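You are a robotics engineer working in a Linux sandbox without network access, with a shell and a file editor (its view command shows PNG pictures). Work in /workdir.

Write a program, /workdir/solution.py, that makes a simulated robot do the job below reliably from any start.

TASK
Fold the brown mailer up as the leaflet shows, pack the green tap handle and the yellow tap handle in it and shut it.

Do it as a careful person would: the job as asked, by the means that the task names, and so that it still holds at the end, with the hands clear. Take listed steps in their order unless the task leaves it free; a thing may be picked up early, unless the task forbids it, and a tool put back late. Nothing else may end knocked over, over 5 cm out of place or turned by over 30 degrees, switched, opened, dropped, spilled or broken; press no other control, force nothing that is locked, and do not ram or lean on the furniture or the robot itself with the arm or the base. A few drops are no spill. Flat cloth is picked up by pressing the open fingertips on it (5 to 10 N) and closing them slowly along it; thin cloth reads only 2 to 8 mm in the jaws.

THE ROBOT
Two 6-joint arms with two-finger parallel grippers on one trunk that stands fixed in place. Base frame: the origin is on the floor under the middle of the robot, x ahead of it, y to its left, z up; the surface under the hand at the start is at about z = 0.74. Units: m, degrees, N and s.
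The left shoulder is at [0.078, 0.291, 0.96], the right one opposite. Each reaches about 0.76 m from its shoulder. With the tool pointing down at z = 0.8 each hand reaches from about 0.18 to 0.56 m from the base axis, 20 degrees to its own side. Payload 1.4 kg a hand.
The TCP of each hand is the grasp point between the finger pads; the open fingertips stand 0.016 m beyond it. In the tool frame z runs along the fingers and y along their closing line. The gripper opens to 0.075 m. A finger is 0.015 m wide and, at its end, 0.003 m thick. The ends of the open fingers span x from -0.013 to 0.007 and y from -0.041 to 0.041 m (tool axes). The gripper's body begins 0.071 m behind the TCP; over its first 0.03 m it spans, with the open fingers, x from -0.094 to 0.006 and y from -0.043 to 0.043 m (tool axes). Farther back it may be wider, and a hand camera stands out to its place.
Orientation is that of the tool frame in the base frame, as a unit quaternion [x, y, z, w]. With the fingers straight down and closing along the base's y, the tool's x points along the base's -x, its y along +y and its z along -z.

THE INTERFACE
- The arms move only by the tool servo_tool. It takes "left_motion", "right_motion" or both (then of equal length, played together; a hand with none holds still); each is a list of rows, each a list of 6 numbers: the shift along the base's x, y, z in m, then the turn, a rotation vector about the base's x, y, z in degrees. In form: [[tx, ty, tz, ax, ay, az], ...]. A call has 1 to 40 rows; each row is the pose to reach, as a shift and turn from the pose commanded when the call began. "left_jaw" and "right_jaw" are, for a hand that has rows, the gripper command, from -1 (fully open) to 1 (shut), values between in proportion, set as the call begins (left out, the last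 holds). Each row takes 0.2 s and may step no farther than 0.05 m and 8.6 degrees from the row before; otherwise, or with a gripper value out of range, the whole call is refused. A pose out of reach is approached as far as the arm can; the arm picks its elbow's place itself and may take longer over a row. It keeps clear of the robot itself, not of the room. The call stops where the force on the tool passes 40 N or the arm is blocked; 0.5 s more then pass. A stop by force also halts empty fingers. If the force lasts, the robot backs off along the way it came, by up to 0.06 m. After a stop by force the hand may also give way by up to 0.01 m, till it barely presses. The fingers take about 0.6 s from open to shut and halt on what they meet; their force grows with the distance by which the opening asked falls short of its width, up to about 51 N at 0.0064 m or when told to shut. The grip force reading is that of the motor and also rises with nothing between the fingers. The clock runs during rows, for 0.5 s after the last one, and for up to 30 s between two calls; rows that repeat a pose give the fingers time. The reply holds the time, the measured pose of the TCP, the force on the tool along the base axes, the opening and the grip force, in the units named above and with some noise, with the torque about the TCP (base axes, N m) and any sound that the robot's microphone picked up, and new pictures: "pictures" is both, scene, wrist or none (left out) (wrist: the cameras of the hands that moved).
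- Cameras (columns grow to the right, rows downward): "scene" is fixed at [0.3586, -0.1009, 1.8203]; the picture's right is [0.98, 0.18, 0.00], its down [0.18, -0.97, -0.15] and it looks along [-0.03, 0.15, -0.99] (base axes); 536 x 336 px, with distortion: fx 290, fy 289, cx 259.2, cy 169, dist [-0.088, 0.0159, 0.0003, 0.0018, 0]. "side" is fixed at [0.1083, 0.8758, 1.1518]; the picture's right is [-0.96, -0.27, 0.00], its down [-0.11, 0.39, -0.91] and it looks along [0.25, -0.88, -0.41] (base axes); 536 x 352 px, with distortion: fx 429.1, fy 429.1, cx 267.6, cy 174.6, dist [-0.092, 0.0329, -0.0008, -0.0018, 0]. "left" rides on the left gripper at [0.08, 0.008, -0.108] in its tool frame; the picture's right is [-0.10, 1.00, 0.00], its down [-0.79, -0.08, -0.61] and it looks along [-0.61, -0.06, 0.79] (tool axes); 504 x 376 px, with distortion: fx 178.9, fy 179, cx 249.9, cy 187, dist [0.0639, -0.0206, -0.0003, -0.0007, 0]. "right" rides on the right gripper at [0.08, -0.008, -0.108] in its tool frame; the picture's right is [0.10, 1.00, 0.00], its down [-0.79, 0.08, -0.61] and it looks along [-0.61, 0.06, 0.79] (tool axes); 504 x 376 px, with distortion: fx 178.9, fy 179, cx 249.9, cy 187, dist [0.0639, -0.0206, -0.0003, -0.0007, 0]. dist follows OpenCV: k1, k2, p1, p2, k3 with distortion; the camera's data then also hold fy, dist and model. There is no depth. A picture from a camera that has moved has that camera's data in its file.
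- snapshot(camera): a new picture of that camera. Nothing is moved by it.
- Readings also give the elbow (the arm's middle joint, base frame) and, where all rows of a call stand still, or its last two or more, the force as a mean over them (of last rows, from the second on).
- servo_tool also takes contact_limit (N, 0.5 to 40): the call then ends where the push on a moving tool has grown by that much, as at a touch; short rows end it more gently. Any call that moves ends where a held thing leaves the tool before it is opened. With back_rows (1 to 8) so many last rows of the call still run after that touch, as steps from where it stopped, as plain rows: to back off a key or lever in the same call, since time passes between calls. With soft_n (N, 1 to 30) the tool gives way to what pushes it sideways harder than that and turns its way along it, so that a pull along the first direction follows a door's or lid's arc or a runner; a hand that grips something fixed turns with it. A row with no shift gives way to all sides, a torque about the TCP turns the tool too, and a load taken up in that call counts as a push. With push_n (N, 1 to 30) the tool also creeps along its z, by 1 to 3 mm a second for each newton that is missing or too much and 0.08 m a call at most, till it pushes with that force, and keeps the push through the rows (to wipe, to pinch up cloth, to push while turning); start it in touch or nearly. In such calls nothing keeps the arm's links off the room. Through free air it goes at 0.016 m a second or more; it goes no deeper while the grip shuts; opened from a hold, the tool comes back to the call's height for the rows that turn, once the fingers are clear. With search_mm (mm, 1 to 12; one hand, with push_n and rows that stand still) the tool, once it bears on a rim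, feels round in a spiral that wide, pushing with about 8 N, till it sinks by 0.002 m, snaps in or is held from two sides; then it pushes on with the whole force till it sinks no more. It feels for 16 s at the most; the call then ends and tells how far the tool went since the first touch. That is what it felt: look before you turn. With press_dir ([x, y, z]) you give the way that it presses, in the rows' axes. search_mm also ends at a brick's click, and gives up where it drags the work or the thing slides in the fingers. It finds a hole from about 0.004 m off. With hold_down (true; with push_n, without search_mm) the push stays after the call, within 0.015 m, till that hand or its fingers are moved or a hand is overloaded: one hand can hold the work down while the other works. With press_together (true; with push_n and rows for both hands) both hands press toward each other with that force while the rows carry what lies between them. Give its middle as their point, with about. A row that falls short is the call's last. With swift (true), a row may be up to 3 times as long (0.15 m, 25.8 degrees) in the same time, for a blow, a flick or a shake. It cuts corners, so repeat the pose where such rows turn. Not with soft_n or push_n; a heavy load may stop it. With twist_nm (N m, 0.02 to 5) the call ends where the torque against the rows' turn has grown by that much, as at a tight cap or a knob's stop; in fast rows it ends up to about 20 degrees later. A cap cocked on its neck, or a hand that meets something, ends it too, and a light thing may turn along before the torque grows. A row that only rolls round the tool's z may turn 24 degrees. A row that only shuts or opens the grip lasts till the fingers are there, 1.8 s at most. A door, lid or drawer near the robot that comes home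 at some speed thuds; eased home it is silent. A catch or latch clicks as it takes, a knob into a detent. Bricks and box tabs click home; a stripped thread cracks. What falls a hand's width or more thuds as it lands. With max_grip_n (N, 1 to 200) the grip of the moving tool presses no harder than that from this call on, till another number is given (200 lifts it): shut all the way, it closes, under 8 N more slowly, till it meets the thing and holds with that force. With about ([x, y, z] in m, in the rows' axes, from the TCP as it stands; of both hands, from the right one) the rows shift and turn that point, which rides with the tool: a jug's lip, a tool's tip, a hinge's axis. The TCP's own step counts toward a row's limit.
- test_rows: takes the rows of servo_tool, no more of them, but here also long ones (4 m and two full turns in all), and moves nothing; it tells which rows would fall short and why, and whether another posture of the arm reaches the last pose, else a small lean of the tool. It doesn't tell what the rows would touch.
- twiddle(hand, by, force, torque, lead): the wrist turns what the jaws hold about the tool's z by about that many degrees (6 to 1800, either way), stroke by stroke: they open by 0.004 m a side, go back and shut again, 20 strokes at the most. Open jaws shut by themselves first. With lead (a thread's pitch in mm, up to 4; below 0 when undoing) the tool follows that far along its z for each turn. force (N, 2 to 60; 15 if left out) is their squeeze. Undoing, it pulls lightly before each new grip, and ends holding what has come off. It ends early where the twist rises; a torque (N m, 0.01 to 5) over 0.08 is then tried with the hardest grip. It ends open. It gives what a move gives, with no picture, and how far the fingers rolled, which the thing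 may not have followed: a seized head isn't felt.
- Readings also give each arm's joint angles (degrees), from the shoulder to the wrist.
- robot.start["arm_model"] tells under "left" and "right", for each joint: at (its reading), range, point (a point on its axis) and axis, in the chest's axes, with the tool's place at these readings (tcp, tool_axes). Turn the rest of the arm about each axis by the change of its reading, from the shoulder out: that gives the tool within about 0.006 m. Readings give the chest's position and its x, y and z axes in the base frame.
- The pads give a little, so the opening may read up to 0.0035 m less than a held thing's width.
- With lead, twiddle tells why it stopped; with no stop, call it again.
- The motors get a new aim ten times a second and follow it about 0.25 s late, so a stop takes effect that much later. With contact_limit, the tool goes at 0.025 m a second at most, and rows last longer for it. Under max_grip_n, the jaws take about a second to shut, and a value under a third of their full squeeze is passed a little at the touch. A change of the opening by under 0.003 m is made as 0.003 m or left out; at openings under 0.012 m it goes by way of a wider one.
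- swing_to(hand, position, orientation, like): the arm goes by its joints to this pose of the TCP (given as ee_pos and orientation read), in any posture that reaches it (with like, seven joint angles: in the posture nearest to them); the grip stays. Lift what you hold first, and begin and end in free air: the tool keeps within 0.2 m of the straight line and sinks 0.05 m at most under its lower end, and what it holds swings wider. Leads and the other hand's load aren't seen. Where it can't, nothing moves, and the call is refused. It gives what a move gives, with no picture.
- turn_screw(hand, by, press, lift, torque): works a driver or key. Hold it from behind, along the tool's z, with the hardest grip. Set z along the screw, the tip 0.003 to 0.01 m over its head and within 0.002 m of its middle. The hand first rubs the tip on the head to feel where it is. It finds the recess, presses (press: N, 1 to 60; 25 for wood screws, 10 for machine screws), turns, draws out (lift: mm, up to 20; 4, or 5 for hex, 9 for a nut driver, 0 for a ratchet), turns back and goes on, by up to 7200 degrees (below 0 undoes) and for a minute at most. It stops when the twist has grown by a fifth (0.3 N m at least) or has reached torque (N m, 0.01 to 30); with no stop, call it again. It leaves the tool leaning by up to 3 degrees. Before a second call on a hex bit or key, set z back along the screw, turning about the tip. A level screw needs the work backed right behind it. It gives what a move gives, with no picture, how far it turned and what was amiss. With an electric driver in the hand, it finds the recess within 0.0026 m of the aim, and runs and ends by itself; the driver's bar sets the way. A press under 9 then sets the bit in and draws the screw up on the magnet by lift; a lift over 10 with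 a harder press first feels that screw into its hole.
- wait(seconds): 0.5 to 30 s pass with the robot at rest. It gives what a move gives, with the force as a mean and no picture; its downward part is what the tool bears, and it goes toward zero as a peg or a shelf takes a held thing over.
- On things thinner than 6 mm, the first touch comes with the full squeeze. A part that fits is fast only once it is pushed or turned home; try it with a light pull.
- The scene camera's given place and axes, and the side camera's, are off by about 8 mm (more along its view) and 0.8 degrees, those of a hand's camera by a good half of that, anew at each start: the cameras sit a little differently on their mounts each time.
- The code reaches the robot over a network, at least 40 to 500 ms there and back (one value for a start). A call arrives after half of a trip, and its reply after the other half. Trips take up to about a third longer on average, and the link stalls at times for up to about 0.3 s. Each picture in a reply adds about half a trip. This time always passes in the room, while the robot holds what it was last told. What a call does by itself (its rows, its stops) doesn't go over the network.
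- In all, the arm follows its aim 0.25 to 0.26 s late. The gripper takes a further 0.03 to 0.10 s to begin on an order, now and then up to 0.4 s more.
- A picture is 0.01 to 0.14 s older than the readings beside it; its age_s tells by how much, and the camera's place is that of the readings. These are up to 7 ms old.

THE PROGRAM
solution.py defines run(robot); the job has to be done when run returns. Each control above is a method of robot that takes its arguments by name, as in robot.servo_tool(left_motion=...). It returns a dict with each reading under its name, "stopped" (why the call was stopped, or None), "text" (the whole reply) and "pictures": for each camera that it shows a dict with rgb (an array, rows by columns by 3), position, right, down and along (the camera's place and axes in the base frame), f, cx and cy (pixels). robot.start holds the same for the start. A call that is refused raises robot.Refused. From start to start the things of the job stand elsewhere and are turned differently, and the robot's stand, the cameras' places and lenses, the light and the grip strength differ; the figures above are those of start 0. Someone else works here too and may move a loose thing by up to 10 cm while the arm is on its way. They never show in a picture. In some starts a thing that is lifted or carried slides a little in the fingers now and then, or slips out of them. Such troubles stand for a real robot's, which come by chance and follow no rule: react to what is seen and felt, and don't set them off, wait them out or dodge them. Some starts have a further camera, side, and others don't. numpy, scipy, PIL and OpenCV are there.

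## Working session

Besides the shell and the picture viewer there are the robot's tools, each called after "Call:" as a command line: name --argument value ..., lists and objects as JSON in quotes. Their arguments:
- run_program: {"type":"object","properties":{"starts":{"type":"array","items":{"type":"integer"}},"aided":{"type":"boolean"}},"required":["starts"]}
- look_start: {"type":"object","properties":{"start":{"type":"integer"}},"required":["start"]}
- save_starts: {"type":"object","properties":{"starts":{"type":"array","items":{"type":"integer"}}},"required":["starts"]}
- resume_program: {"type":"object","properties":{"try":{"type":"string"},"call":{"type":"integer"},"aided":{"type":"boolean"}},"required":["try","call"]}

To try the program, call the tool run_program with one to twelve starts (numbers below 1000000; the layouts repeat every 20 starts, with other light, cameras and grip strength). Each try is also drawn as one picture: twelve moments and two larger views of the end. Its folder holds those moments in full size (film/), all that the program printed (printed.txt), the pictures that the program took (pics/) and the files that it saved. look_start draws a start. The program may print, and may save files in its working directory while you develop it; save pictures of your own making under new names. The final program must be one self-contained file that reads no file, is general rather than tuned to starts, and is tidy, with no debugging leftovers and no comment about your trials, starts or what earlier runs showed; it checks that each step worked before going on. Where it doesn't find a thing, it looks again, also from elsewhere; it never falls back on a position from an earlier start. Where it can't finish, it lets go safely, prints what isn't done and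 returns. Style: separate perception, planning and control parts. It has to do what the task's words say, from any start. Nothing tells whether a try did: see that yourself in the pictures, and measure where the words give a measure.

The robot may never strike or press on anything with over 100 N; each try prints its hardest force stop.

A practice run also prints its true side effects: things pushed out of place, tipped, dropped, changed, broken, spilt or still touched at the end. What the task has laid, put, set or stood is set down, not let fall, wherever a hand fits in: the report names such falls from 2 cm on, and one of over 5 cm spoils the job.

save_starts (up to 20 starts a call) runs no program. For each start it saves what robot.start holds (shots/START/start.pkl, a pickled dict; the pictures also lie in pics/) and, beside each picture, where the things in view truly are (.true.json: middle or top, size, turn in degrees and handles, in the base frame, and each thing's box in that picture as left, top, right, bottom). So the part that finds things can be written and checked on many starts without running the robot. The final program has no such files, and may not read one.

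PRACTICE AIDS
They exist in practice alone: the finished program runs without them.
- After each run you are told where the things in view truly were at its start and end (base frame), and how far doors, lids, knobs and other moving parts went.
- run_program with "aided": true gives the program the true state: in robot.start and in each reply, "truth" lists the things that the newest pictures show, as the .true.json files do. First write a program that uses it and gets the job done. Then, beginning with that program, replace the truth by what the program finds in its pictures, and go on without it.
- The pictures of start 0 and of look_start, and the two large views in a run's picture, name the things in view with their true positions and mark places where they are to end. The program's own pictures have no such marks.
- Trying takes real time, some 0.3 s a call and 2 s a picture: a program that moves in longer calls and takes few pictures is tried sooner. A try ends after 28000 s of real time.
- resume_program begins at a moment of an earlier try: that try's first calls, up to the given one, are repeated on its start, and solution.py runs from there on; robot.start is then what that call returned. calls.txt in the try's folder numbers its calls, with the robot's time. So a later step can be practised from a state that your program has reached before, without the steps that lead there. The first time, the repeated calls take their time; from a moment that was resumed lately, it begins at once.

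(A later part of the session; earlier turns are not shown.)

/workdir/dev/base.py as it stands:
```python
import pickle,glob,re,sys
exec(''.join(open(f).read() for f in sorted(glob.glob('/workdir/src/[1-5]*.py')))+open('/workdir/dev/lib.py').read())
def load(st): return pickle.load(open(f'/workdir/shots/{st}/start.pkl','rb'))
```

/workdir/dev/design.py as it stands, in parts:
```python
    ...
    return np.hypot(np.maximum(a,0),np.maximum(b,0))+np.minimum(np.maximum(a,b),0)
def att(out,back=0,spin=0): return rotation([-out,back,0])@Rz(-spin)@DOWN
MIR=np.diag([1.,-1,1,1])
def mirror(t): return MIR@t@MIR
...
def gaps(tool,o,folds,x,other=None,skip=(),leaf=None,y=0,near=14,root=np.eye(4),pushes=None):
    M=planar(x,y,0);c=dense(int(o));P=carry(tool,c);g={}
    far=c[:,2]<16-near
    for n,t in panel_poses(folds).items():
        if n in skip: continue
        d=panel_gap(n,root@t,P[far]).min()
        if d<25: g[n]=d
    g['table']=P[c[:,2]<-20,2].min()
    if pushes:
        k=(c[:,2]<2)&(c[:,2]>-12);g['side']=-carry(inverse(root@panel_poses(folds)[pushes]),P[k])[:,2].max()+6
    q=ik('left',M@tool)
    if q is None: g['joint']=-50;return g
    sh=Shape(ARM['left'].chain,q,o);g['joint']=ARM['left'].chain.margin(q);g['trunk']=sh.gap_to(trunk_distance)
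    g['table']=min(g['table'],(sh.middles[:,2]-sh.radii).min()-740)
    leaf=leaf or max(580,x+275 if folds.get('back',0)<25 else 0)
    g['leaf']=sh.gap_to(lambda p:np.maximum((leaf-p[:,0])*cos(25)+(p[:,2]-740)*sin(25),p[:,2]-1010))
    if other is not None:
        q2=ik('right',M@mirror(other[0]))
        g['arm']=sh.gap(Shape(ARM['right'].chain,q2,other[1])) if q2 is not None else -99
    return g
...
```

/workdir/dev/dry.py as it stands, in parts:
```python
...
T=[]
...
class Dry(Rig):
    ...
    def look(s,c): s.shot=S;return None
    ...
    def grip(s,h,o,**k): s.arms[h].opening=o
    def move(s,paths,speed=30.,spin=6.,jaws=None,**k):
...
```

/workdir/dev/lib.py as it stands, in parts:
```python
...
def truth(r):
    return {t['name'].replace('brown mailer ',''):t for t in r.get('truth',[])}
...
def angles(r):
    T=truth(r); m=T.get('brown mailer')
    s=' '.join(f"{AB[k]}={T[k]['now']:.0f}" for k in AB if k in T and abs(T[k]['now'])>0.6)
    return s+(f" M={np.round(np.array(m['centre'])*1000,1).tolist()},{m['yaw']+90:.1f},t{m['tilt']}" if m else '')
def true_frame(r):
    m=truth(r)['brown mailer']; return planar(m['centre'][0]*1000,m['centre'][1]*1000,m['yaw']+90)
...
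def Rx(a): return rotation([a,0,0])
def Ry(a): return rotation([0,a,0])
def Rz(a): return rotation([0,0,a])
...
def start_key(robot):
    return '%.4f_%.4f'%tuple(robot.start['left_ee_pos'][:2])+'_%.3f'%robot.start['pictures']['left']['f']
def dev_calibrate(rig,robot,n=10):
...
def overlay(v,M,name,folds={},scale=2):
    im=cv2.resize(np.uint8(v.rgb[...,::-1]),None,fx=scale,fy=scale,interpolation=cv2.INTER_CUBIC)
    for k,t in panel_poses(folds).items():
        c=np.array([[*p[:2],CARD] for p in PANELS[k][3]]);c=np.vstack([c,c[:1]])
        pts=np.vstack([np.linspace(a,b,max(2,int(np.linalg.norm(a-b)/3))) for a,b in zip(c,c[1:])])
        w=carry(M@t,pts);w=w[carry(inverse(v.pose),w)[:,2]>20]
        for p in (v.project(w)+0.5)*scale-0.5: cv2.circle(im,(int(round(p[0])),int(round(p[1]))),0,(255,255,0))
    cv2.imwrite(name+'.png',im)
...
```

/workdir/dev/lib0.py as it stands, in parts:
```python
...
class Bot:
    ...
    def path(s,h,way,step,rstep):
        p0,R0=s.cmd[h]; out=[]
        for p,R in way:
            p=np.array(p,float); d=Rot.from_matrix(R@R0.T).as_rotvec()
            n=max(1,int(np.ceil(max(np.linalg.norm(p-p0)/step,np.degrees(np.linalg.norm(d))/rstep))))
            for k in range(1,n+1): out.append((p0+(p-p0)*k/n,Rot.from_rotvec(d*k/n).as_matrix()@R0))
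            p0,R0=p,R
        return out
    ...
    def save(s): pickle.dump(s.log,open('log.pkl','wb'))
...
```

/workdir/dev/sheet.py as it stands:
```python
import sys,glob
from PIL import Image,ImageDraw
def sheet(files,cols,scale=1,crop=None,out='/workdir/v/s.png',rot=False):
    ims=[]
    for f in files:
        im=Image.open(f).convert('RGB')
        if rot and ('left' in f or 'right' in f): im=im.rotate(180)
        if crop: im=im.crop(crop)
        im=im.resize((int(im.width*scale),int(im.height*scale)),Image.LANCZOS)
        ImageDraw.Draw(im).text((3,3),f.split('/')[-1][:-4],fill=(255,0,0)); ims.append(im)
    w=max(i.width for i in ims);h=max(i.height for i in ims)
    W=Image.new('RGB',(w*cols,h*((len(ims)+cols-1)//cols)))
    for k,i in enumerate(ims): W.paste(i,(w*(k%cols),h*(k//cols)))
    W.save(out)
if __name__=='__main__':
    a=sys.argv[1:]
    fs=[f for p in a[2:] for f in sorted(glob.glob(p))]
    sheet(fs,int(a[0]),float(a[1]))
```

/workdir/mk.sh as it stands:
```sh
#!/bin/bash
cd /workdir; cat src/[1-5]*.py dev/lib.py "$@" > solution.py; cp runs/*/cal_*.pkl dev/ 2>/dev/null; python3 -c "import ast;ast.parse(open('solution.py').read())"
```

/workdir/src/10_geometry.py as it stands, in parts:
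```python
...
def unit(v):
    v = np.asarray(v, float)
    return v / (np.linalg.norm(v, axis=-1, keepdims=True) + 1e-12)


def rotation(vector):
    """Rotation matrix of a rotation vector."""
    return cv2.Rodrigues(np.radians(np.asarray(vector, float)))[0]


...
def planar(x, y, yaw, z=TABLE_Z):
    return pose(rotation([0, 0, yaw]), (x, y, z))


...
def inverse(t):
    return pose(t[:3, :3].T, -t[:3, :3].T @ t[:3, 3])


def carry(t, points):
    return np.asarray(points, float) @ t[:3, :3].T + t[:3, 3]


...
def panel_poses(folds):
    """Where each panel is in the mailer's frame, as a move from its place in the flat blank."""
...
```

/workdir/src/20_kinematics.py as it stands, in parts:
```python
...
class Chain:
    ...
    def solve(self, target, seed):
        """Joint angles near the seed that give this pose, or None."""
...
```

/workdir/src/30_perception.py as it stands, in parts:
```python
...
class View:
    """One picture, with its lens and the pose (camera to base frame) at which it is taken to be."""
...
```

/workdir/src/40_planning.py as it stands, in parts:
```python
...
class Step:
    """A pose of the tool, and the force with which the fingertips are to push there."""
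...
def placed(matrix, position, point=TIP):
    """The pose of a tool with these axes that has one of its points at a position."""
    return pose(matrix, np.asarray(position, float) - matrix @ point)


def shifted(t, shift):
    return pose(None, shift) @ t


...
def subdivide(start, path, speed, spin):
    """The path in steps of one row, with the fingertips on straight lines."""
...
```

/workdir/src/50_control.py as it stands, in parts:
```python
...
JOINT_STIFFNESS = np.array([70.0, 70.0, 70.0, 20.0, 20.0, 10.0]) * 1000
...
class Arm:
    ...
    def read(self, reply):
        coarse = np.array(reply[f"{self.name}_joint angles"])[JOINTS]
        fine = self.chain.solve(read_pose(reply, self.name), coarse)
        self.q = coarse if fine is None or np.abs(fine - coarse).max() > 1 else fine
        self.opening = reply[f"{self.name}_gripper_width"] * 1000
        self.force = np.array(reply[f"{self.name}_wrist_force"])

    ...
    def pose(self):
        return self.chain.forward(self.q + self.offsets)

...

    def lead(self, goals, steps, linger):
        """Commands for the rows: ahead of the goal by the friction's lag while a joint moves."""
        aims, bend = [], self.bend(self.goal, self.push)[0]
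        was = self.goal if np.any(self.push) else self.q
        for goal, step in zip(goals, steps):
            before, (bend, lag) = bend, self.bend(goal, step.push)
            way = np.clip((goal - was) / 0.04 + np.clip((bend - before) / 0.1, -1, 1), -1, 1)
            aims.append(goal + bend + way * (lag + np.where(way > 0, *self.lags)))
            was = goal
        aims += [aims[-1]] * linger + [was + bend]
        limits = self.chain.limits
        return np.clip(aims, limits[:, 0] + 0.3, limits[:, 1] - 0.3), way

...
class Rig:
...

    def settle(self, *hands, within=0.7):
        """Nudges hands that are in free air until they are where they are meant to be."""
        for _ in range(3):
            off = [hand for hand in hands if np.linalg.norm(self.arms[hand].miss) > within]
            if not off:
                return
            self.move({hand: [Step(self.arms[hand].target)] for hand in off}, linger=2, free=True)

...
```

```bash
cd /workdir; python3 - <<'E'
s=open('dev/design.py').read()
s=s.replace("leaf=leaf or max(580,x+275 if folds.get('back',0)<25 else 0)","leaf=leaf or max(580,x+275)")
s=s.replace("def att(out,back=0,spin=0): return rotation([-out,back,0])@Rz(-spin)@DOWN\n","att=leaning\n")
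open('dev/design.py','w').write(s)
E
cat >> src/40_planning.py <<'E'
# Hand poses at the mailer are planned for the left hand and mirrored for the right one.
MIRROR = np.diag([1.0, -1.0, 1.0, 1.0])
DOWN = np.diag([-1.0, 1.0, -1.0])
UP = np.array([0.0, 0.0, 1.0])


def leaning(out, back=0.0, spin=0.0):
    """Axes of a tool that points down, is spun (90 puts its camera outboard) and leans outward and to the lid."""
    return rotation([-out, back, 0]) @ rotation([0, 0, -spin]) @ DOWN


def touching(lean, point, direction=-UP, force=0.0, clear=0.0):
    """The step at which shut fingers push on a surface at this point, or stand clear of it."""
    matrix, direction = leaning(*lean), unit(direction)
    lead = np.abs(direction @ matrix[:, :2]) @ [5.5, 2.3] + clear
    return Step(placed(matrix, point - direction * lead, (1.5, 0, TIP_Z)), direction * force)


def pushing(panel, folds, place, lean, force=0.0, clear=0.0):
    """The step at which shut fingers push on a panel's outer face, at a place of the flat blank."""
    t = panel_poses(folds)[panel]
    return touching(lean, carry(t, [*place, 0]), t[:3, 2], force, clear)


def between(keys, spacing):
    """Rows of numbers, filled in evenly so that the first column changes by no more than the spacing."""
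    keys = np.array(keys, float)
    rows = [keys[0]]
    for a, b in zip(keys, keys[1:]):
        rows += list(np.linspace(a, b, int(np.ceil(abs(b[0] - a[0]) / spacing + 1e-6)) + 1)[1:])
    return rows


E
cat > dev/e17.py <<'E'
class Lab:
    def __init__(s,robot,resume=None):
        s.rig=Rig(robot); s.robot=robot; key=start_key(robot) if resume is None else None
        if resume is None:
            s.M=dev_calibrate(s.rig,robot); s.C=s.M@inverse(true_frame(robot.start))
        s.folds={}
    def world(s,h,st):
        st=st if isinstance(st,Step) else Step(st)
        m=np.eye(4) if h=='left' else MIRROR
        return Step(s.M@m@st.pose@m,(s.M@m)[:3,:3]@st.push)
    def go(s,h,path,jaws=None,**k): s.rig.move({h:[s.world(h,p) for p in path]},jaws=None if jaws is None else {h:jaws},**k)
    def local(s,h,t=None):
        m=np.eye(4) if h=='left' else MIRROR
        return m@inverse(s.M)@(s.rig.arms[h].target if t is None else t)@m
    def see(s,l,cam='side',update=False):
        s.rig.look(cam); r=s.rig.shot
        print(l,'|',angles(r),'|',' '.join(f"{h[0]}{np.round(s.M[:3,:3].T@a.miss).astype(int).tolist()}" for h,a in s.rig.arms.items()))
        if update and 'brown mailer' in truth(r): s.M=s.C@true_frame(r)
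        return truth(r)
    def hold(s,h,lean,u,v,F=22,jaws=0):
        p=np.array([u,v,CARD])
        s.go(h,[touching(lean,p,clear=70),touching(lean,p,clear=9)],jaws=jaws,free=True); s.rig.settle(h)
        s.go(h,[touching(lean,p),touching(lean,p,force=F)],speed=3)
    def unhold(s,h,up=60):
        t=s.local(h); s.go(h,[t,shifted(t,[0,0,up])],speed=15)
    def lift_wing(s,h):
        u,edge,hinge,F=169,144,WING_Y,12; L=edge-hinge; A=s.rig.arms[h]
        def P(v,z,F=(0,0,0),tilt=7,pitch=-18,y=37.5): return Step(placed(Rx(-tilt)@Ry(pitch)@DOWN,[u,v,z],[5,y,16]),F)
        def where(): return carry(s.local(h,A.pose),[5,37.5,16])
        s.go(h,[P(edge+25,50),P(edge+7,12)],free=True,jaws=75); s.rig.settle(h)
        s.go(h,[P(edge+7,-2),P(edge+7,-2,(0,0,-2))],speed=3); z0=where()[2]
        s.go(h,[P(edge-4,z0,(0,-2,-2)),P(edge-3,z0,(0,-F,-3))],speed=3)
        s.go(h,[P(hinge+(L-3)*cos(t),z0+L*sin(t),(0,-F*(1-t/100),0)) for t in range(4,41,4)],speed=2)
        w=where(); s.go(h,[P(w[1]+3,w[2]+2),P(edge+8,w[2]+5)],speed=8); s.see('wing')
    def pinch_wing(s,h):
        u,edge,hinge=169,144,WING_Y
        def P(v,z,tilt=50): return placed(leaning(tilt),[u,v,z],[1.5,15,16])
        s.go(h,[P(edge+20,40,20),P(edge+15,12)],speed=15,jaws=30,free=True); s.rig.settle(h)
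        s.go(h,[P(edge+15,3)],speed=4,free=True); s.rig.settle(h)
        s.go(h,[P(edge-10,3)],speed=4)
        G=placed(leaning(50),[u,hinge+28*cos(40),1.5+28*sin(40)],(1.5,0,16))
        s.go(h,[G],speed=4); s.rig.grip(h,0); print('pinch',s.rig.arms[h].opening)
        return G
def run(robot):
    L=Lab(robot); h,o='right','left'
    L.hold(o,(40,0,90),160,15,jaws=75)
    L.lift_wing(h); G=L.pinch_wing(h); L.see('pinched',update=True)
    L.unhold(o); L.hold(o,(35,0,90),-82,10)
    G=L.local(h)
    def front(a): return Step(inverse(panel_poses({'front':a})['front'])@G,np.array([-sin(a),0,cos(a)])*1.3*min(a/15,1))
    L.go(h,[front(a) for a in range(5,61,5)],speed=12); L.see('front60')
    L.go(h,[Step(front(a).pose) for a in range(55,24,-5)],speed=12); L.see('front25')
    L.unhold(o); L.see('unheld')
    L.go(h,[Step(front(a).pose) for a in range(20,-1,-5)],speed=12); L.see('down',update=True)
    L.hold(o,(30,-18,90),-36,-10); L.see('held',update=True); G=L.local(h)
    def back(a): return Step(panel_poses({'back':a})['back']@G,np.array([-sin(a),0,cos(a)])*2.2*min(a/15,1))
    L.go(h,[back(a) for a in range(5,71,5)],speed=8); L.see('back70')
    L.go(h,[Step(back(a).pose) for a in range(65,34,-5)],speed=8); L.rig.grip(h,40)
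    t=L.local(h); L.go(h,[t@pose(None,[0,0,-55])],speed=15); L.see('released',update=True)
    def P(b,r,v,out,bk,sp,F,clear=0): return pushing('back',{'back':b},(BACK_X+r,v),(out,bk,sp),F,clear)
    L.go(h,[P(22,178,175,62,-10,10,0,10),P(22,178,72,66,-10,10,0,10)],jaws=0,speed=15); L.see('under')
    L.go(h,[P(*k) for k in between([(22,178,72,66,-10,10,0,10),(40,178,72,66,-10,10,.3,8),(70,178,72,62,0,12,1.4,4),(95,178,72,52,14,20,1.4,0),(115,178,74,38,22,32,1.4,0)],5)],speed=12); L.see('b115')
    L.go(h,[P(115,r,np.interp(r,[52,178],[84,74]),36,22,33,250/r) for r in (150,120,95,75,62,52)],speed=8); L.see('slid')
    for keys in ([(115,52,84,36,22,33,4.8),(125,52,84,32,22,35,7),(140,52,84,27,22,35,9)],[(140,52,84,27,22,35,9),(172,52,84,15,18,30,11),(174,52,84,15,18,30,16)]):
        L.go(h,[P(*k) for k in between(keys,4)],speed=5); L.see('b%d'%keys[-1][0])
    L.go(h,[P(*k) for k in between([(172,52,84,15,18,30,9),(150,52,84,26,24,25,5),(125,52,84,54,24,30,2)],4)],speed=5); L.see('r125')
    L.go(h,[P(*k) for k in between([(125,52,84,54,24,30,2),(98,52,84,74,12,20,0)],4)],speed=5); L.see('r98')
    t=L.local(h); L.go(h,[shifted(t,[8,20,0]),shifted(t,[15,110,10])],speed=10); L.see('out')
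    L.unhold(o); L.see('end')
E
cd dev; python3 dry.py 3 e17.py | grep -v '|'; cd ..; ./mk.sh dev/e17.py
```

```text
Traceback (most recent call last):
  File "/workdir/dev/dry.py", line 43, in <module>
    G['run'](Fake)
    ~~~~~~~~^^^^^^
  File "e17.py", line 47, in run
    L.lift_wing(h); G=L.pinch_wing(h); L.see('pinched',update=True)
                      ~~~~~~~~~~~~^^^
  File "e17.py", line 38, in pinch_wing
    s.go(h,[P(edge+20,40,20),P(edge+15,12)],speed=15,jaws=30,free=True); s.rig.settle(h)
    ~~~~^^^^^^^^^^^^^^^^^^^^^^^^^^^^^^^^^^^^^^^^^^^^^^^^^^^^^^^^^^^^^^^
  File "e17.py", line 11, in go
    def go(s,h,path,jaws=None,**k): s.rig.move({h:[s.world(h,p) for p in path]},jaws=None if jaws is None else {h:jaws},**k)
                                    ~~~~~~~~~~^^^^^^^^^^^^^^^^^^^^^^^^^^^^^^^^^^^^^^^^^^^^^^^^^^^^^^^^^^^^^^^^^^^^^^^^^^^^^^
  File "/workdir/dev/dry.py", line 22, in move
    Q={h:s.arms[h].trace(subdivide(Step(s.arms[h].target,s.arms[h].push),p,speed,spin)) for h,p in paths.items()}
         ~~~~~~~~~~~~~~~^^^^^^^^^^^^^^^^^^^^^^^^^^^^^^^^^^^^^^^^^^^^^^^^^^^^^^^^^^^^^^^
  File "<string>", line 629, in trace
base.Trouble: the right arm cannot reach a pose that it needs
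```

```bash
cd /workdir; sed -i 's/def P(v,z,tilt=50): return placed(leaning(tilt),\[u,v,z\],\[1.5,15,16\])/def P(v,z,tilt=50,back=0): return placed(leaning(tilt,back),[u,v,z],[1.5,15,16])/; s/P(edge+20,40,20),P(edge+15,12)/P(edge+20,25,30,-15),P(edge+15,12)/' dev/e17.py; cd dev; python3 dry.py 3 e17.py 2>&1| grep -v '|'; cd ..; ./mk.sh dev/e17.py
```

```text
pinch 0
line [68, 11] ['right'] arms 173 trunk 167 low 32 joint 4
```

Call:
run_program --starts '[3]' --aided true

```text
start 3: the program ran to its end; ended at 182 s after 71 calls; force stops 0; side effects: none; picture: runs/036_start3/film.png
truly, at the start (base frame, m): brown mailer middle [0.368, 0.042, 0.741], turned -90.0 degrees; green tap handle middle [0.475, 0.423, 0.749], turned -91.0 degrees; brown mailer inside top [0.372, 0.042, 0.743], turned -90.0 degrees; yellow tap handle middle [0.566, -0.192, 0.749], turned -173.0 degrees; brown mailer left wall top middle [0.368, 0.21, 0.741], turned to -0.0 degrees (shut 90.0, open 0.0); brown mailer left outer wall middle [0.368, 0.176, 0.741], turned to -0.0 degrees (shut 90.0, open 0.0); brown mailer left inner wall middle [0.368, 0.243, 0.741], turned to -0.0 degrees (shut 90.0, open 0.0); brown mailer left front ear middle [0.287, 0.165, 0.741], turned to -0.0 degrees (shut 90.0, open 0.0); brown mailer left back ear middle [0.449, 0.165, 0.741], turned to 0.0 degrees (shut 90.0, open 0.0); brown mailer front wall middle [0.286, 0.042, 0.741], turned to 0.0 degrees (shut 90.0, open 0.0); brown mailer back wall middle [0.45, 0.042, 0.741], turned to -0.0 degrees (shut 90.0, open 0.0); brown mailer left lid wing middle [0.53, 0.157, 0.741], turned to 0.0 degrees (shut 90.0, open 0.0); brown mailer lid middle [0.531, 0.043, 0.741],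 turned to -0.0 degrees (shut 90.0, open 0.0); brown mailer right front ear middle [0.288, -0.08, 0.741], turned to -0.0 degrees (shut 90.0, open 0.0); brown mailer right outer wall middle [0.368, -0.092, 0.741], turned to -0.0 degrees (shut 90.0, open 0.0); brown mailer right inner wall middle [0.368, -0.158, 0.741], turned to -0.0 degrees (shut 90.0, open 0.0)
truly, at the end (base frame, m): brown mailer middle [0.37, 0.04, 0.741], turned -93.0 degrees; green tap handle middle [0.475, 0.423, 0.749], turned -91.0 degrees; brown mailer inside top [0.374, 0.04, 0.743], turned -93.0 degrees; yellow tap handle middle [0.566, -0.192, 0.749], turned -173.0 degrees; brown mailer front wall middle [0.291, 0.045, 0.754], turned to 23.8 degrees (shut 90.0, open 0.0); brown mailer right lid wing middle [0.455, -0.077, 0.846], turned to 26.1 degrees (shut 90.0, open 0.0); brown mailer right back ear middle [0.427, -0.086, 0.768], turned to 0.1 degrees (shut 90.0, open 0.0); brown mailer back wall middle [0.435, 0.037, 0.769], turned to 64.2 degrees (shut 90.0, open 0.0); brown mailer right inner wall middle [0.358, -0.16, 0.742], turned to -0.0 degrees (shut 90.0, open 0.0); brown mailer right wall top middle [0.36, -0.127, 0.742], turned to -0.0 degrees (shut 90.0, open 0.0); brown mailer right outer wall middle [0.362, -0.093, 0.742], turned to 0.3 degrees (shut 90.0, open 0.0); brown mailer lid middle [0.47, 0.034, 0.841], turned to -0.4 degrees (shut 90.0, open 0.0); brown mailer left front ear middle [0.3, 0.167, 0.753], turned to 0.3 degrees (shut 90.0, open 0.0); brown mailer right front ear middle [0.285, -0.077, 0.753], turned to 0.0 degrees (shut 90.0, open 0.0); brown mailer left outer wall middle [0.378, 0.174, 0.742], turned to 0.6 degrees (shut 90.0, open 0.0); brown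 mailer left back ear middle [0.441, 0.159, 0.768], turned to 0.8 degrees (shut 90.0, open 0.0)
truly, parts that move: brown mailer left wall top turns from 90 (shut) to 0 (open) degrees: -0 at the start, -0 to 0.2 on the way, 0.2 at the end; brown mailer left outer wall turns from 90 (shut) to 0 (open) degrees: -0 at the start, -0 to 2 on the way, 0.6 at the end; brown mailer left inner wall turns from 90 (shut) to 0 (open) degrees: -0 at the start, -0 to -0 on the way, -0 at the end; brown mailer left front ear turns from 90 (shut) to 0 (open) degrees: -0 at the start, -0 to 0.4 on the way, 0.3 at the end; brown mailer left back ear turns from 90 (shut) to 0 (open) degrees: 0 at the start, 0 to 0.8 on the way, 0.8 at the end; brown mailer front wall turns from 90 (shut) to 0 (open) degrees: 0 at the start, 0 to 57 on the way, 23.8 at the end; brown mailer back wall turns from 90 (shut) to 0 (open) degrees: -0 at the start, -0 to 117.8 on the way, 64.2 at the end; brown mailer left lid wing turns from 90 (shut) to 0 (open) degrees: 0 at the start, 0 to 0.2 on the way, 0.2 at the end
wing | Rw=26 M=[368.0, 42.0, 742.0],0.0,t0 | l[3, -2, 5] r[1, 1, 2]
pinch 2.0
pinched | Rw=41 M=[369.0, 42.0, 742.0],0.0,t0 | l[3, -2, 6] r[0, 2, 2]
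front60 | B=5 F=57 lid=-2 Lo=1 Ro=1 Rw=40 M=[346.0, 43.0, 785.0],0.0,t57 | l[4, -4, 4] r[-2, 1, 1]
front25 | B=1 F=24 Lo=2 Ro=2 Rw=40 M=[365.0, 43.0, 763.0],0.0,t24 | l[4, -4, 4] r[-1, 2, 3]
unheld | B=1 F=24 Lo=1 Ro=1 Rw=40 M=[365.0, 43.0, 763.0],0.0,t24 | l[-1, 1, -3] r[-1, 2, 2]
down | F=24 Lo=1 Rw=38 M=[372.0, 46.0, 745.0],0.0,t2 | l[-1, 1, -3] r[-3, -1, -4]
held | B=4 F=24 lid=-3 Lbe=1 Lo=1 Rw=40 M=[372.0, 46.0, 741.0],0.0,t0 | l[4, -5, 6] r[-3, 0, -2]
back70 | B=64 F=24 lid=6 Lo=1 Ro=1 Rw=40 M=[372.0, 45.0, 741.0],0.0,t0 | l[3, -4, 5] r[-2, 0, -1]
released | B=29 F=24 Lbe=1 Lo=1 Ro=1 Rw=26 M=[372.0, 45.0, 741.0],0.0,t0 | l[2, -3, 5] r[-1, -1, 3]
under | B=29 F=24 lid=1 Lbe=1 Lo=1 Ro=1 Rw=26 M=[373.0, 45.0, 741.0],0.0,t0 | l[2, -3, 5] r[0, 0, -2]
b115 | B=107 F=24 lid=8 tuck=-2 Lbe=1 Lo=1 Ro=1 Rw=26 M=[373.0, 45.0, 741.0],0.0,t0 | l[1, -3, 5] r[-8, 0, -3]
slid | B=112 F=24 Lbe=1 Lo=1 Ro=1 Rw=26 M=[373.0, 44.0, 741.0],0.0,t0 | l[1, -3, 4] r[1, -4, 4]
b140 | B=118 F=24 lid=-8 Lbe=1 Lo=1 Ro=1 Rw=26 M=[373.0, 44.0, 741.0],-1.0,t0 | l[1, -3, 5] r[-23, -7, 14]
b174 | B=108 F=24 lid=4 Lbe=1 Lo=1 Ro=1 Rw=26 M=[373.0, 44.0, 741.0],-1.0,t0 | l[1, -3, 4] r[-49, -6, 13]
r125 | B=104 F=24 lid=1 Lbe=1 Lo=1 Rw=26 M=[370.0, 41.0, 741.0],-3.0,t0 | l[4, -2, 5] r[-9, 3, 8]
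r98 | B=83 F=24 lid=1 Lbe=1 Lo=1 Rw=26 M=[370.0, 41.0, 741.0],-3.0,t0 | l[4, -2, 5] r[-3, 1, 3]
out | B=64 F=24 Lbe=1 Lo=1 Rw=26 M=[370.0, 41.0, 741.0],-3.0,t0 | l[4, -1, 5] r[-3, 0, -5]
end | B=64 F=24 Lbe=1 Rw=26 M=[370.0, 40.0, 741.0],-3.0,t0 | l[-1, 3, -3] r[-3, 0, -5]
```

```bash
cd /workdir; ls runs/036_start3/pics | tr '\n' ' '; python3 - <<'E'
import glob,sys
sys.path.insert(0,'dev')
from sheet import sheet
f=sorted(glob.glob('runs/036_start3/pics/*side.png'))
sheet(f[-8:-2],3,1.5,crop=(60,20,420,300))
E
```

```text
000_left.json 000_left.png 000_right.json 000_right.png 000_scene.json 000_scene.png 000_side.json 000_side.png 019_side.json 019_side.png 035_side.json 035_side.png 047_side.json 047_side.png 049_side.json 049_side.png 052_side.json 052_side.png 055_side.json 055_side.png 063_side.json 063_side.png 066_side.json 066_side.png 071_side.json 071_side.png 074_side.json 074_side.png 078_side.json 078_side.png 081_side.json 081_side.png 083_side.json 083_side.png 086_side.json 086_side.png 088_side.json 088_side.png 091_side.json 091_side.png 093_side.json 093_side.png 096_side.json 096_side.png 
```

View /workdir/v/s.png

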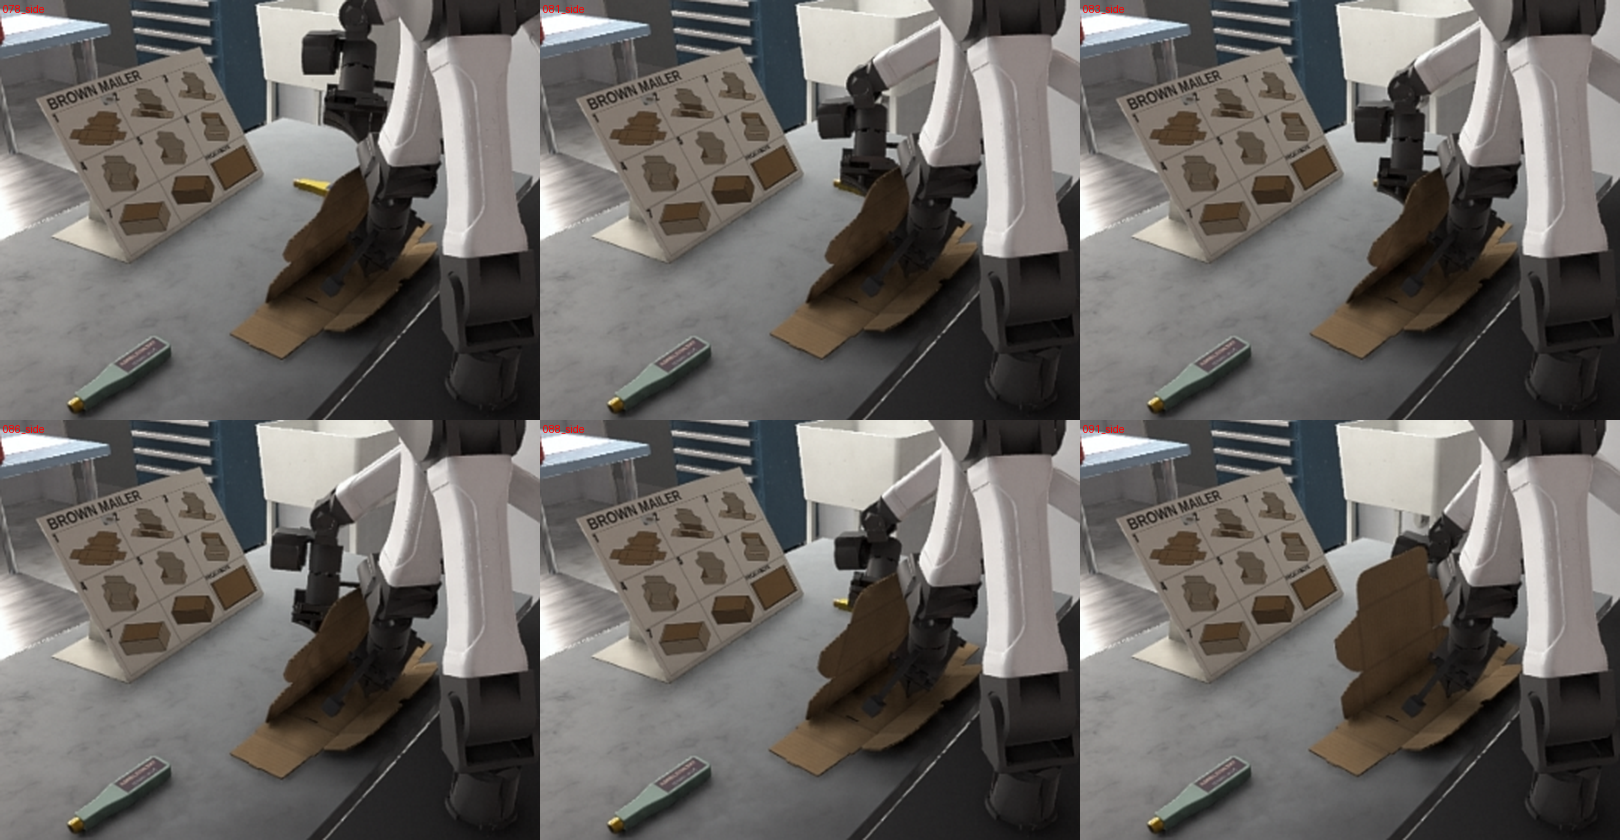

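```bash
cd /workdir; python3 - <<'E'
s=open('src/50_control.py').read()
s=s.replace('''    def lead(self, goals, steps, linger):''','''    def push_for(self, shift):
        """The force with which the soft joints resist this shift of the fingertips."""
        jacobian = self.chain.jacobian(self.q, TIP)[1][:3]
        return np.linalg.solve(jacobian / JOINT_STIFFNESS @ jacobian.T, shift)

    def lead(self, goals, steps, linger):''')
s=s.replace('''    def settle(self, *hands, within=0.7):''','''    def follow(self, hand, path, speed=5.0, most=8.0, rows=2):
        """Takes a hand along a path against a load, pushing harder, up to a limit, wherever it falls behind."""
        arm = self.arms[hand]
        steps, extra = subdivide(Step(arm.target, arm.push), path, speed, 6.0), np.zeros(3)
        for first in range(0, len(steps), rows):
            self.move({hand: [Step(step.pose, step.push + extra) for step in steps[first:first + rows]]})
            extra += 0.8 * arm.push_for(arm.miss)
            extra *= min(1.0, most / (np.linalg.norm(extra) + 1e-9))

    def settle(self, *hands, within=0.7):''')
open('src/50_control.py','w').write(s)
s=open('dev/e17.py').read()
i=s.index('def run(robot)')
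lab=s[:i]+'''    def follow(s,h,path,**k): s.rig.follow(h,[s.world(h,p) for p in path],**k)
'''
lab=lab.replace("""f"{h[0]}{np.round(s.M[:3,:3].T@a.miss).astype(int).tolist()}" """,'''f"{h[0]}{np.round(s.M[:3,:3].T@a.miss).astype(int).tolist()}"+(f"F{np.round(s.M[:3,:3].T@a.push).astype(int).tolist()}" if 0<np.linalg.norm(a.push)<20 else '') ''')
open('dev/lab.py','w').write(lab)
r=s[i:]
j=r.index("    L.go(h,[P(115,r")
k=r.index("    L.go(h,[P(*k) for k in between([(172")
r=r[:j].replace("(115,178,74,38,22,32,1.4,0)","(110,178,74,40,22,32,1.4,0)")+'''    L.go(h,[P(110,r,np.interp(r,[52,178],[84,74]),38,24,33,250/r) for r in (150,120,95,75,57)],speed=8); L.see('slid')
    K=[(110,57,84,38,24,33,5),(118,57,84,35,24,35,8),(140,56,84,27,24,35,9),(172,55,84,15,22,30,10),(174,55,84,15,22,30,15)]
    for a,b in zip(K,K[1:]):
        L.follow(h,[P(*k) for k in between([a,b],4)]); L.see('b%d'%b[0])
'''+r[k:]
open('dev/e17.py','w').write(r)
E
cd dev; python3 dry.py 3 lab.py e17.py 2>&1| grep -v '|'; cd ..; ./mk.sh dev/lab.py dev/e17.py
```

```text
pinch 0
line [26, 11] ['right'] arms 173 trunk 167 low 32 joint 4
```

Call:
run_program --starts '[3]' --aided true

```text
start 3: the program ran to its end; ended at 202 s after 86 calls; force stops 0; side effects: none; picture: runs/037_start3/film.png
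truly, at the start (base frame, m): brown mailer middle [0.368, 0.042, 0.741], turned -90.0 degrees; green tap handle middle [0.475, 0.423, 0.749], turned -91.0 degrees; brown mailer inside top [0.372, 0.042, 0.743], turned -90.0 degrees; yellow tap handle middle [0.566, -0.192, 0.749], turned -173.0 degrees; brown mailer left wall top middle [0.368, 0.21, 0.741], turned to -0.0 degrees (shut 90.0, open 0.0); brown mailer left outer wall middle [0.368, 0.176, 0.741], turned to -0.0 degrees (shut 90.0, open 0.0); brown mailer left inner wall middle [0.368, 0.243, 0.741], turned to -0.0 degrees (shut 90.0, open 0.0); brown mailer left front ear middle [0.287, 0.165, 0.741], turned to -0.0 degrees (shut 90.0, open 0.0); brown mailer left back ear middle [0.449, 0.165, 0.741], turned to 0.0 degrees (shut 90.0, open 0.0); brown mailer front wall middle [0.286, 0.042, 0.741], turned to 0.0 degrees (shut 90.0, open 0.0); brown mailer back wall middle [0.45, 0.042, 0.741], turned to -0.0 degrees (shut 90.0, open 0.0); brown mailer left lid wing middle [0.53, 0.157, 0.741], turned to 0.0 degrees (shut 90.0, open 0.0); brown mailer lid middle [0.531, 0.043, 0.741], turned to -0.0 degrees (shut 90.0, open 0.0); brown mailer right front ear middle [0.288, -0.08, 0.741], turned to -0.0 degrees (shut 90.0, open 0.0); brown mailer right outer wall middle [0.368, -0.092, 0.741], turned to -0.0 degrees (shut 90.0, open 0.0); brown mailer right inner wall middle [0.368, -0.158, 0.741], turned to -0.0 degrees (shut 90.0, open 0.0)
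truly, at the end (base frame, m): brown mailer middle [0.373, 0.041, 0.741], turned -91.0 degrees; green tap handle middle [0.475, 0.423, 0.749], turned -91.0 degrees; brown mailer inside top [0.377, 0.041, 0.743], turned -91.0 degrees; yellow tap handle middle [0.566, -0.192, 0.749], turned -173.0 degrees; brown mailer front wall middle [0.294, 0.042, 0.754], turned to 23.5 degrees (shut 90.0, open 0.0); brown mailer right back ear middle [0.436, -0.077, 0.771], turned to -38.7 degrees (shut 90.0, open 0.0); brown mailer right lid wing middle [0.434, -0.071, 0.852], turned to 28.7 degrees (shut 90.0, open 0.0); brown mailer right inner wall middle [0.37, -0.159, 0.742], turned to -0.0 degrees (shut 90.0, open 0.0); brown mailer back wall middle [0.424, 0.041, 0.772], turned to 91.1 degrees (shut 90.0, open 0.0); brown mailer right wall top middle [0.371, -0.126, 0.742], turned to -0.0 degrees (shut 90.0, open 0.0); brown mailer lid middle [0.445, 0.041, 0.847], turned to -26.9 degrees (shut 90.0, open 0.0); brown mailer right outer wall middle [0.371, -0.093, 0.742], turned to 0.1 degrees (shut 90.0, open 0.0); brown mailer left front ear middle [0.296, 0.165, 0.753], turned to 0.3 degrees (shut 90.0, open 0.0); brown mailer right front ear middle [0.293, -0.08, 0.753], turned to 0.0 degrees (shut 90.0, open 0.0); brown mailer left outer wall middle [0.375, 0.175, 0.742], turned to 0.0 degrees (shut 90.0, open 0.0); brown mailer left lid wing middle [0.446, 0.155, 0.848], turned to 0.2 degrees (shut 90.0, open 0.0)
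truly, parts that move: brown mailer left wall top turns from 90 (shut) to 0 (open) degrees: -0 at the start, -0 to -0 on the way, -0 at the end; brown mailer left outer wall turns from 90 (shut) to 0 (open) degrees: -0 at the start, -0 to 2.1 on the way, 0 at the end; brown mailer left inner wall turns from 90 (shut) to 0 (open) degrees: -0 at the start, -0 to -0 on the way, -0 at the end; brown mailer left front ear turns from 90 (shut) to 0 (open) degrees: -0 at the start, -0 to 0.3 on the way, 0.3 at the end; brown mailer left back ear turns from 90 (shut) to 0 (open) degrees: 0 at the start, 0 to 0.5 on the way, 0.5 at the end; brown mailer front wall turns from 90 (shut) to 0 (open) degrees: 0 at the start, 0 to 56.3 on the way, 23.5 at the end; brown mailer back wall turns from 90 (shut) to 0 (open) degrees: -0 at the start, -0 to 159.9 on the way, 91.1 at the end; brown mailer left lid wing turns from 90 (shut) to 0 (open) degrees: 0 at the start, 0 to 0.2 on the way, 0.2 at the end
wing | Rw=28 M=[368.0, 42.0, 742.0],0.0,t0 | l[3, -2, 6] r[1, 1, 5]
pinch 2.0
pinched | Rw=41 M=[369.0, 42.0, 742.0],0.0,t0 | l[2, -2, 6] r[-2, 1, 2]
front60 | B=5 F=56 lid=-1 Lo=2 Ro=1 Rw=41 M=[345.0, 42.0, 785.0],0.0,t57 | l[5, -3, 4] r[-3, 2, -1]F[-1, 0, 1]
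front25 | B=1 F=24 Lo=2 Ro=2 Rw=41 M=[364.0, 43.0, 762.0],0.0,t24 | l[5, -3, 4] r[-3, 2, 2]
unheld | B=1 F=23 Lo=1 Ro=1 Rw=41 M=[364.0, 43.0, 762.0],0.0,t24 | l[-1, 2, -4] r[-3, 1, 2]
down | F=23 Rw=40 M=[368.0, 45.0, 742.0],0.0,t0 | l[-1, 2, -4] r[-2, 0, 2]
held | F=23 Rw=40 M=[368.0, 45.0, 741.0],0.0,t0 | l[5, -6, 7] r[-2, 0, 2]
back70 | B=65 F=23 lid=4 Lo=1 Ro=1 Rw=41 M=[368.0, 44.0, 742.0],0.0,t0 | l[4, -5, 7] r[-2, 1, 0]F[-2, 0, 1]
released | B=29 F=24 Lo=1 Ro=1 Rw=29 M=[369.0, 44.0, 741.0],0.0,t0 | l[4, -5, 7] r[2, 0, 2]
under | B=29 F=24 lid=1 Lo=1 Ro=1 Rw=29 M=[369.0, 44.0, 741.0],0.0,t0 | l[3, -5, 7] r[-2, 0, 0]
b115 | B=104 F=24 lid=8 tuck=1 Lo=1 Ro=1 Rw=29 M=[369.0, 44.0, 741.0],0.0,t0 | l[3, -4, 6] r[0, -2, 1]F[-1, 0, 0]
slid | B=111 F=24 lid=1 Lo=1 Ro=1 Rw=29 M=[369.0, 43.0, 741.0],0.0,t0 | l[3, -4, 6] r[6, -3, 2]F[-4, 0, -2]
b118 | B=116 F=24 lid=-6 Lo=1 Ro=1 Rw=29 M=[369.0, 43.0, 741.0],0.0,t0 | l[3, -4, 6] r[4, -1, 3]F[-6, -2, -2]
b140 | B=135 F=24 lid=-24 Rbe=-1 Rw=29 M=[369.0, 43.0, 741.0],0.0,t0 | l[3, -4, 6] r[1, -3, 2]F[-5, -4, -4]
b172 | B=151 F=24 lid=-43 tuck=-1 Rbe=-41 Rw=29 M=[369.0, 43.0, 741.0],0.0,t0 | l[2, -4, 6] r[-4, -2, -12]F[-3, -2, -15]
b174 | B=160 F=24 lid=-57 tuck=-1 Rbe=-74 Rw=29 M=[369.0, 43.0, 741.0],0.0,t0 | l[2, -4, 6] r[-1, -3, -5]F[-2, 0, -18]
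r125 | B=145 F=24 lid=-35 tuck=-1 Rbe=-39 Rw=29 M=[369.0, 43.0, 741.0],-1.0,t0 | l[2, -4, 6] r[8, 2, 7]F[-2, 0, -1]
r98 | B=145 F=24 lid=-35 tuck=-1 Rbe=-39 Rw=29 M=[369.0, 43.0, 741.0],-1.0,t0 | l[2, -4, 6] r[0, 0, 2]
out | B=145 F=24 lid=-35 tuck=-1 Rbe=-39 Rw=29 M=[370.0, 42.0, 741.0],0.0,t0 | l[2, -4, 6] r[-1, -1, -2]
end | B=91 F=24 lid=-27 Rbe=-39 Rw=29 M=[373.0, 41.0, 741.0],-1.0,t0 | l[-4, 2, -5] r[-1, -1, -2]
```

```bash
cd /workdir; python3 - <<'E'
import glob,sys
sys.path.insert(0,'dev')
from sheet import sheet
f=sorted(glob.glob('runs/037_start3/pics/*side.png'))
sheet([f[i] for i in (-7,-6,-5,-4,-2,-1)],3,2,crop=(190,40,420,260))
E
```

```text
(no output)
```

View /workdir/v/s.png

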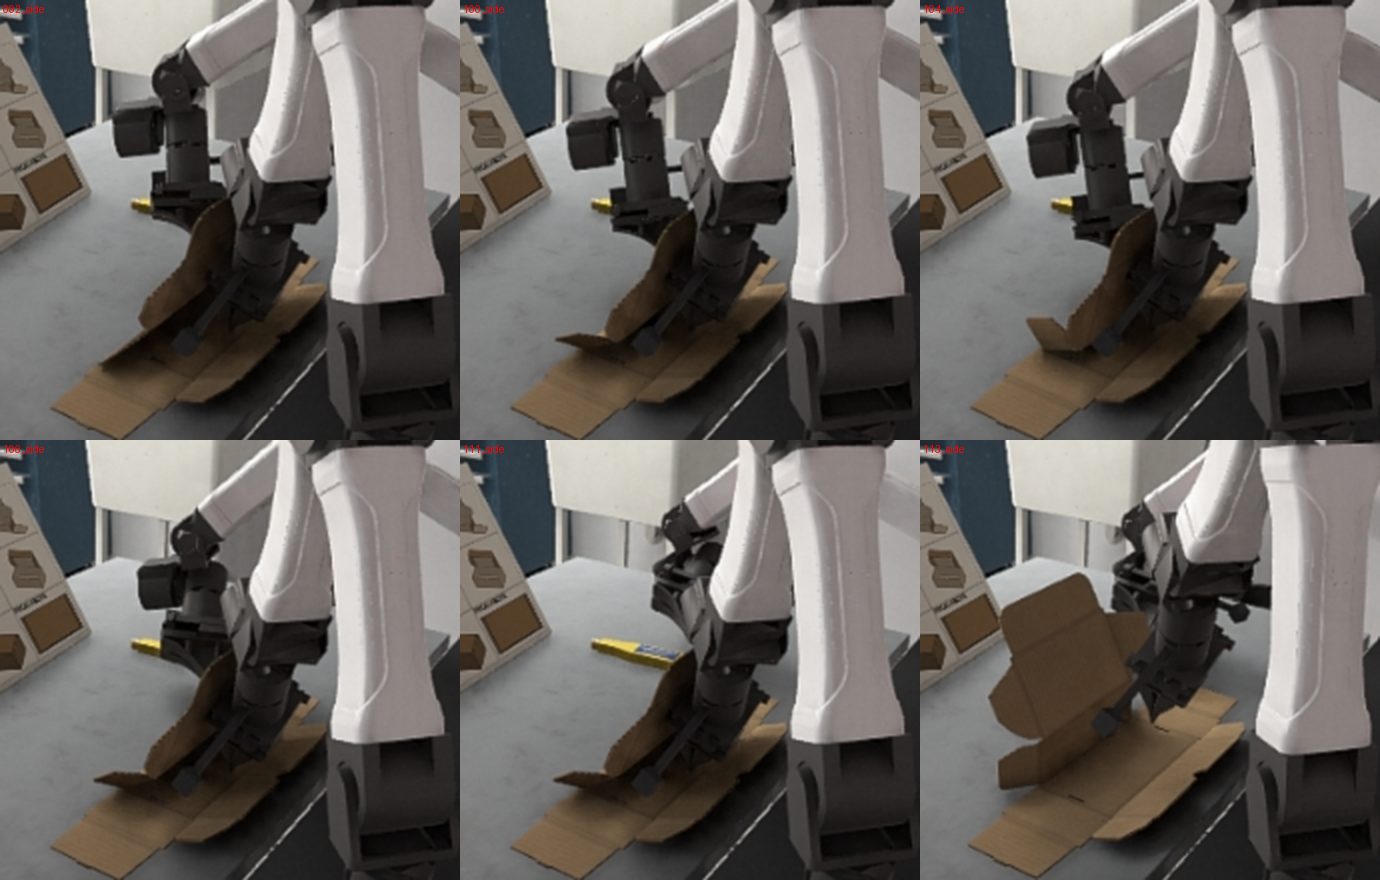

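```bash
cd /workdir; ls runs/037_start3/pics | tail -8; cat runs/037_start3/pics/113_side.json | head -40; cd dev; python3 - <<'E'
from base import *
import json
from PIL import Image
f='/workdir/runs/037_start3/pics/113_side'
d=json.load(open(f+'.json'));d['rgb']=np.array(Image.open(f+'.png').convert('RGB'))
S=load(3);p=dict(S['pictures']['side']);p['rgb']=d['rgb']
v=View('side',p)
overlay(v,planar(373,41,-1),'/workdir/v/a',{'back':91,'lid':-27,'front':24,'right back ear':-39,'right wing':29},scale=3)
im=Image.open('/workdir/v/a.png').crop((570,150,1260,780));im.save('/workdir/v/a.png')
E
```

```text
106_side.json
106_side.png
108_side.json
108_side.png
111_side.json
111_side.png
113_side.json
113_side.png
{"position": [-0.0494, 0.7592, 1.2764], "right": [-0.8221, -0.5694, 0.0], "down": [-0.2722, 0.393, -0.8783], "along": [0.5001, -0.7221, -0.478], "f": 408.1, "cx": 267.6, "cy": 174.6, "fy": 408.1, "dist": [-0.092, 0.0329, -0.0008, -0.0018, 0], "model": "radial", "age_s": 0.03}
```

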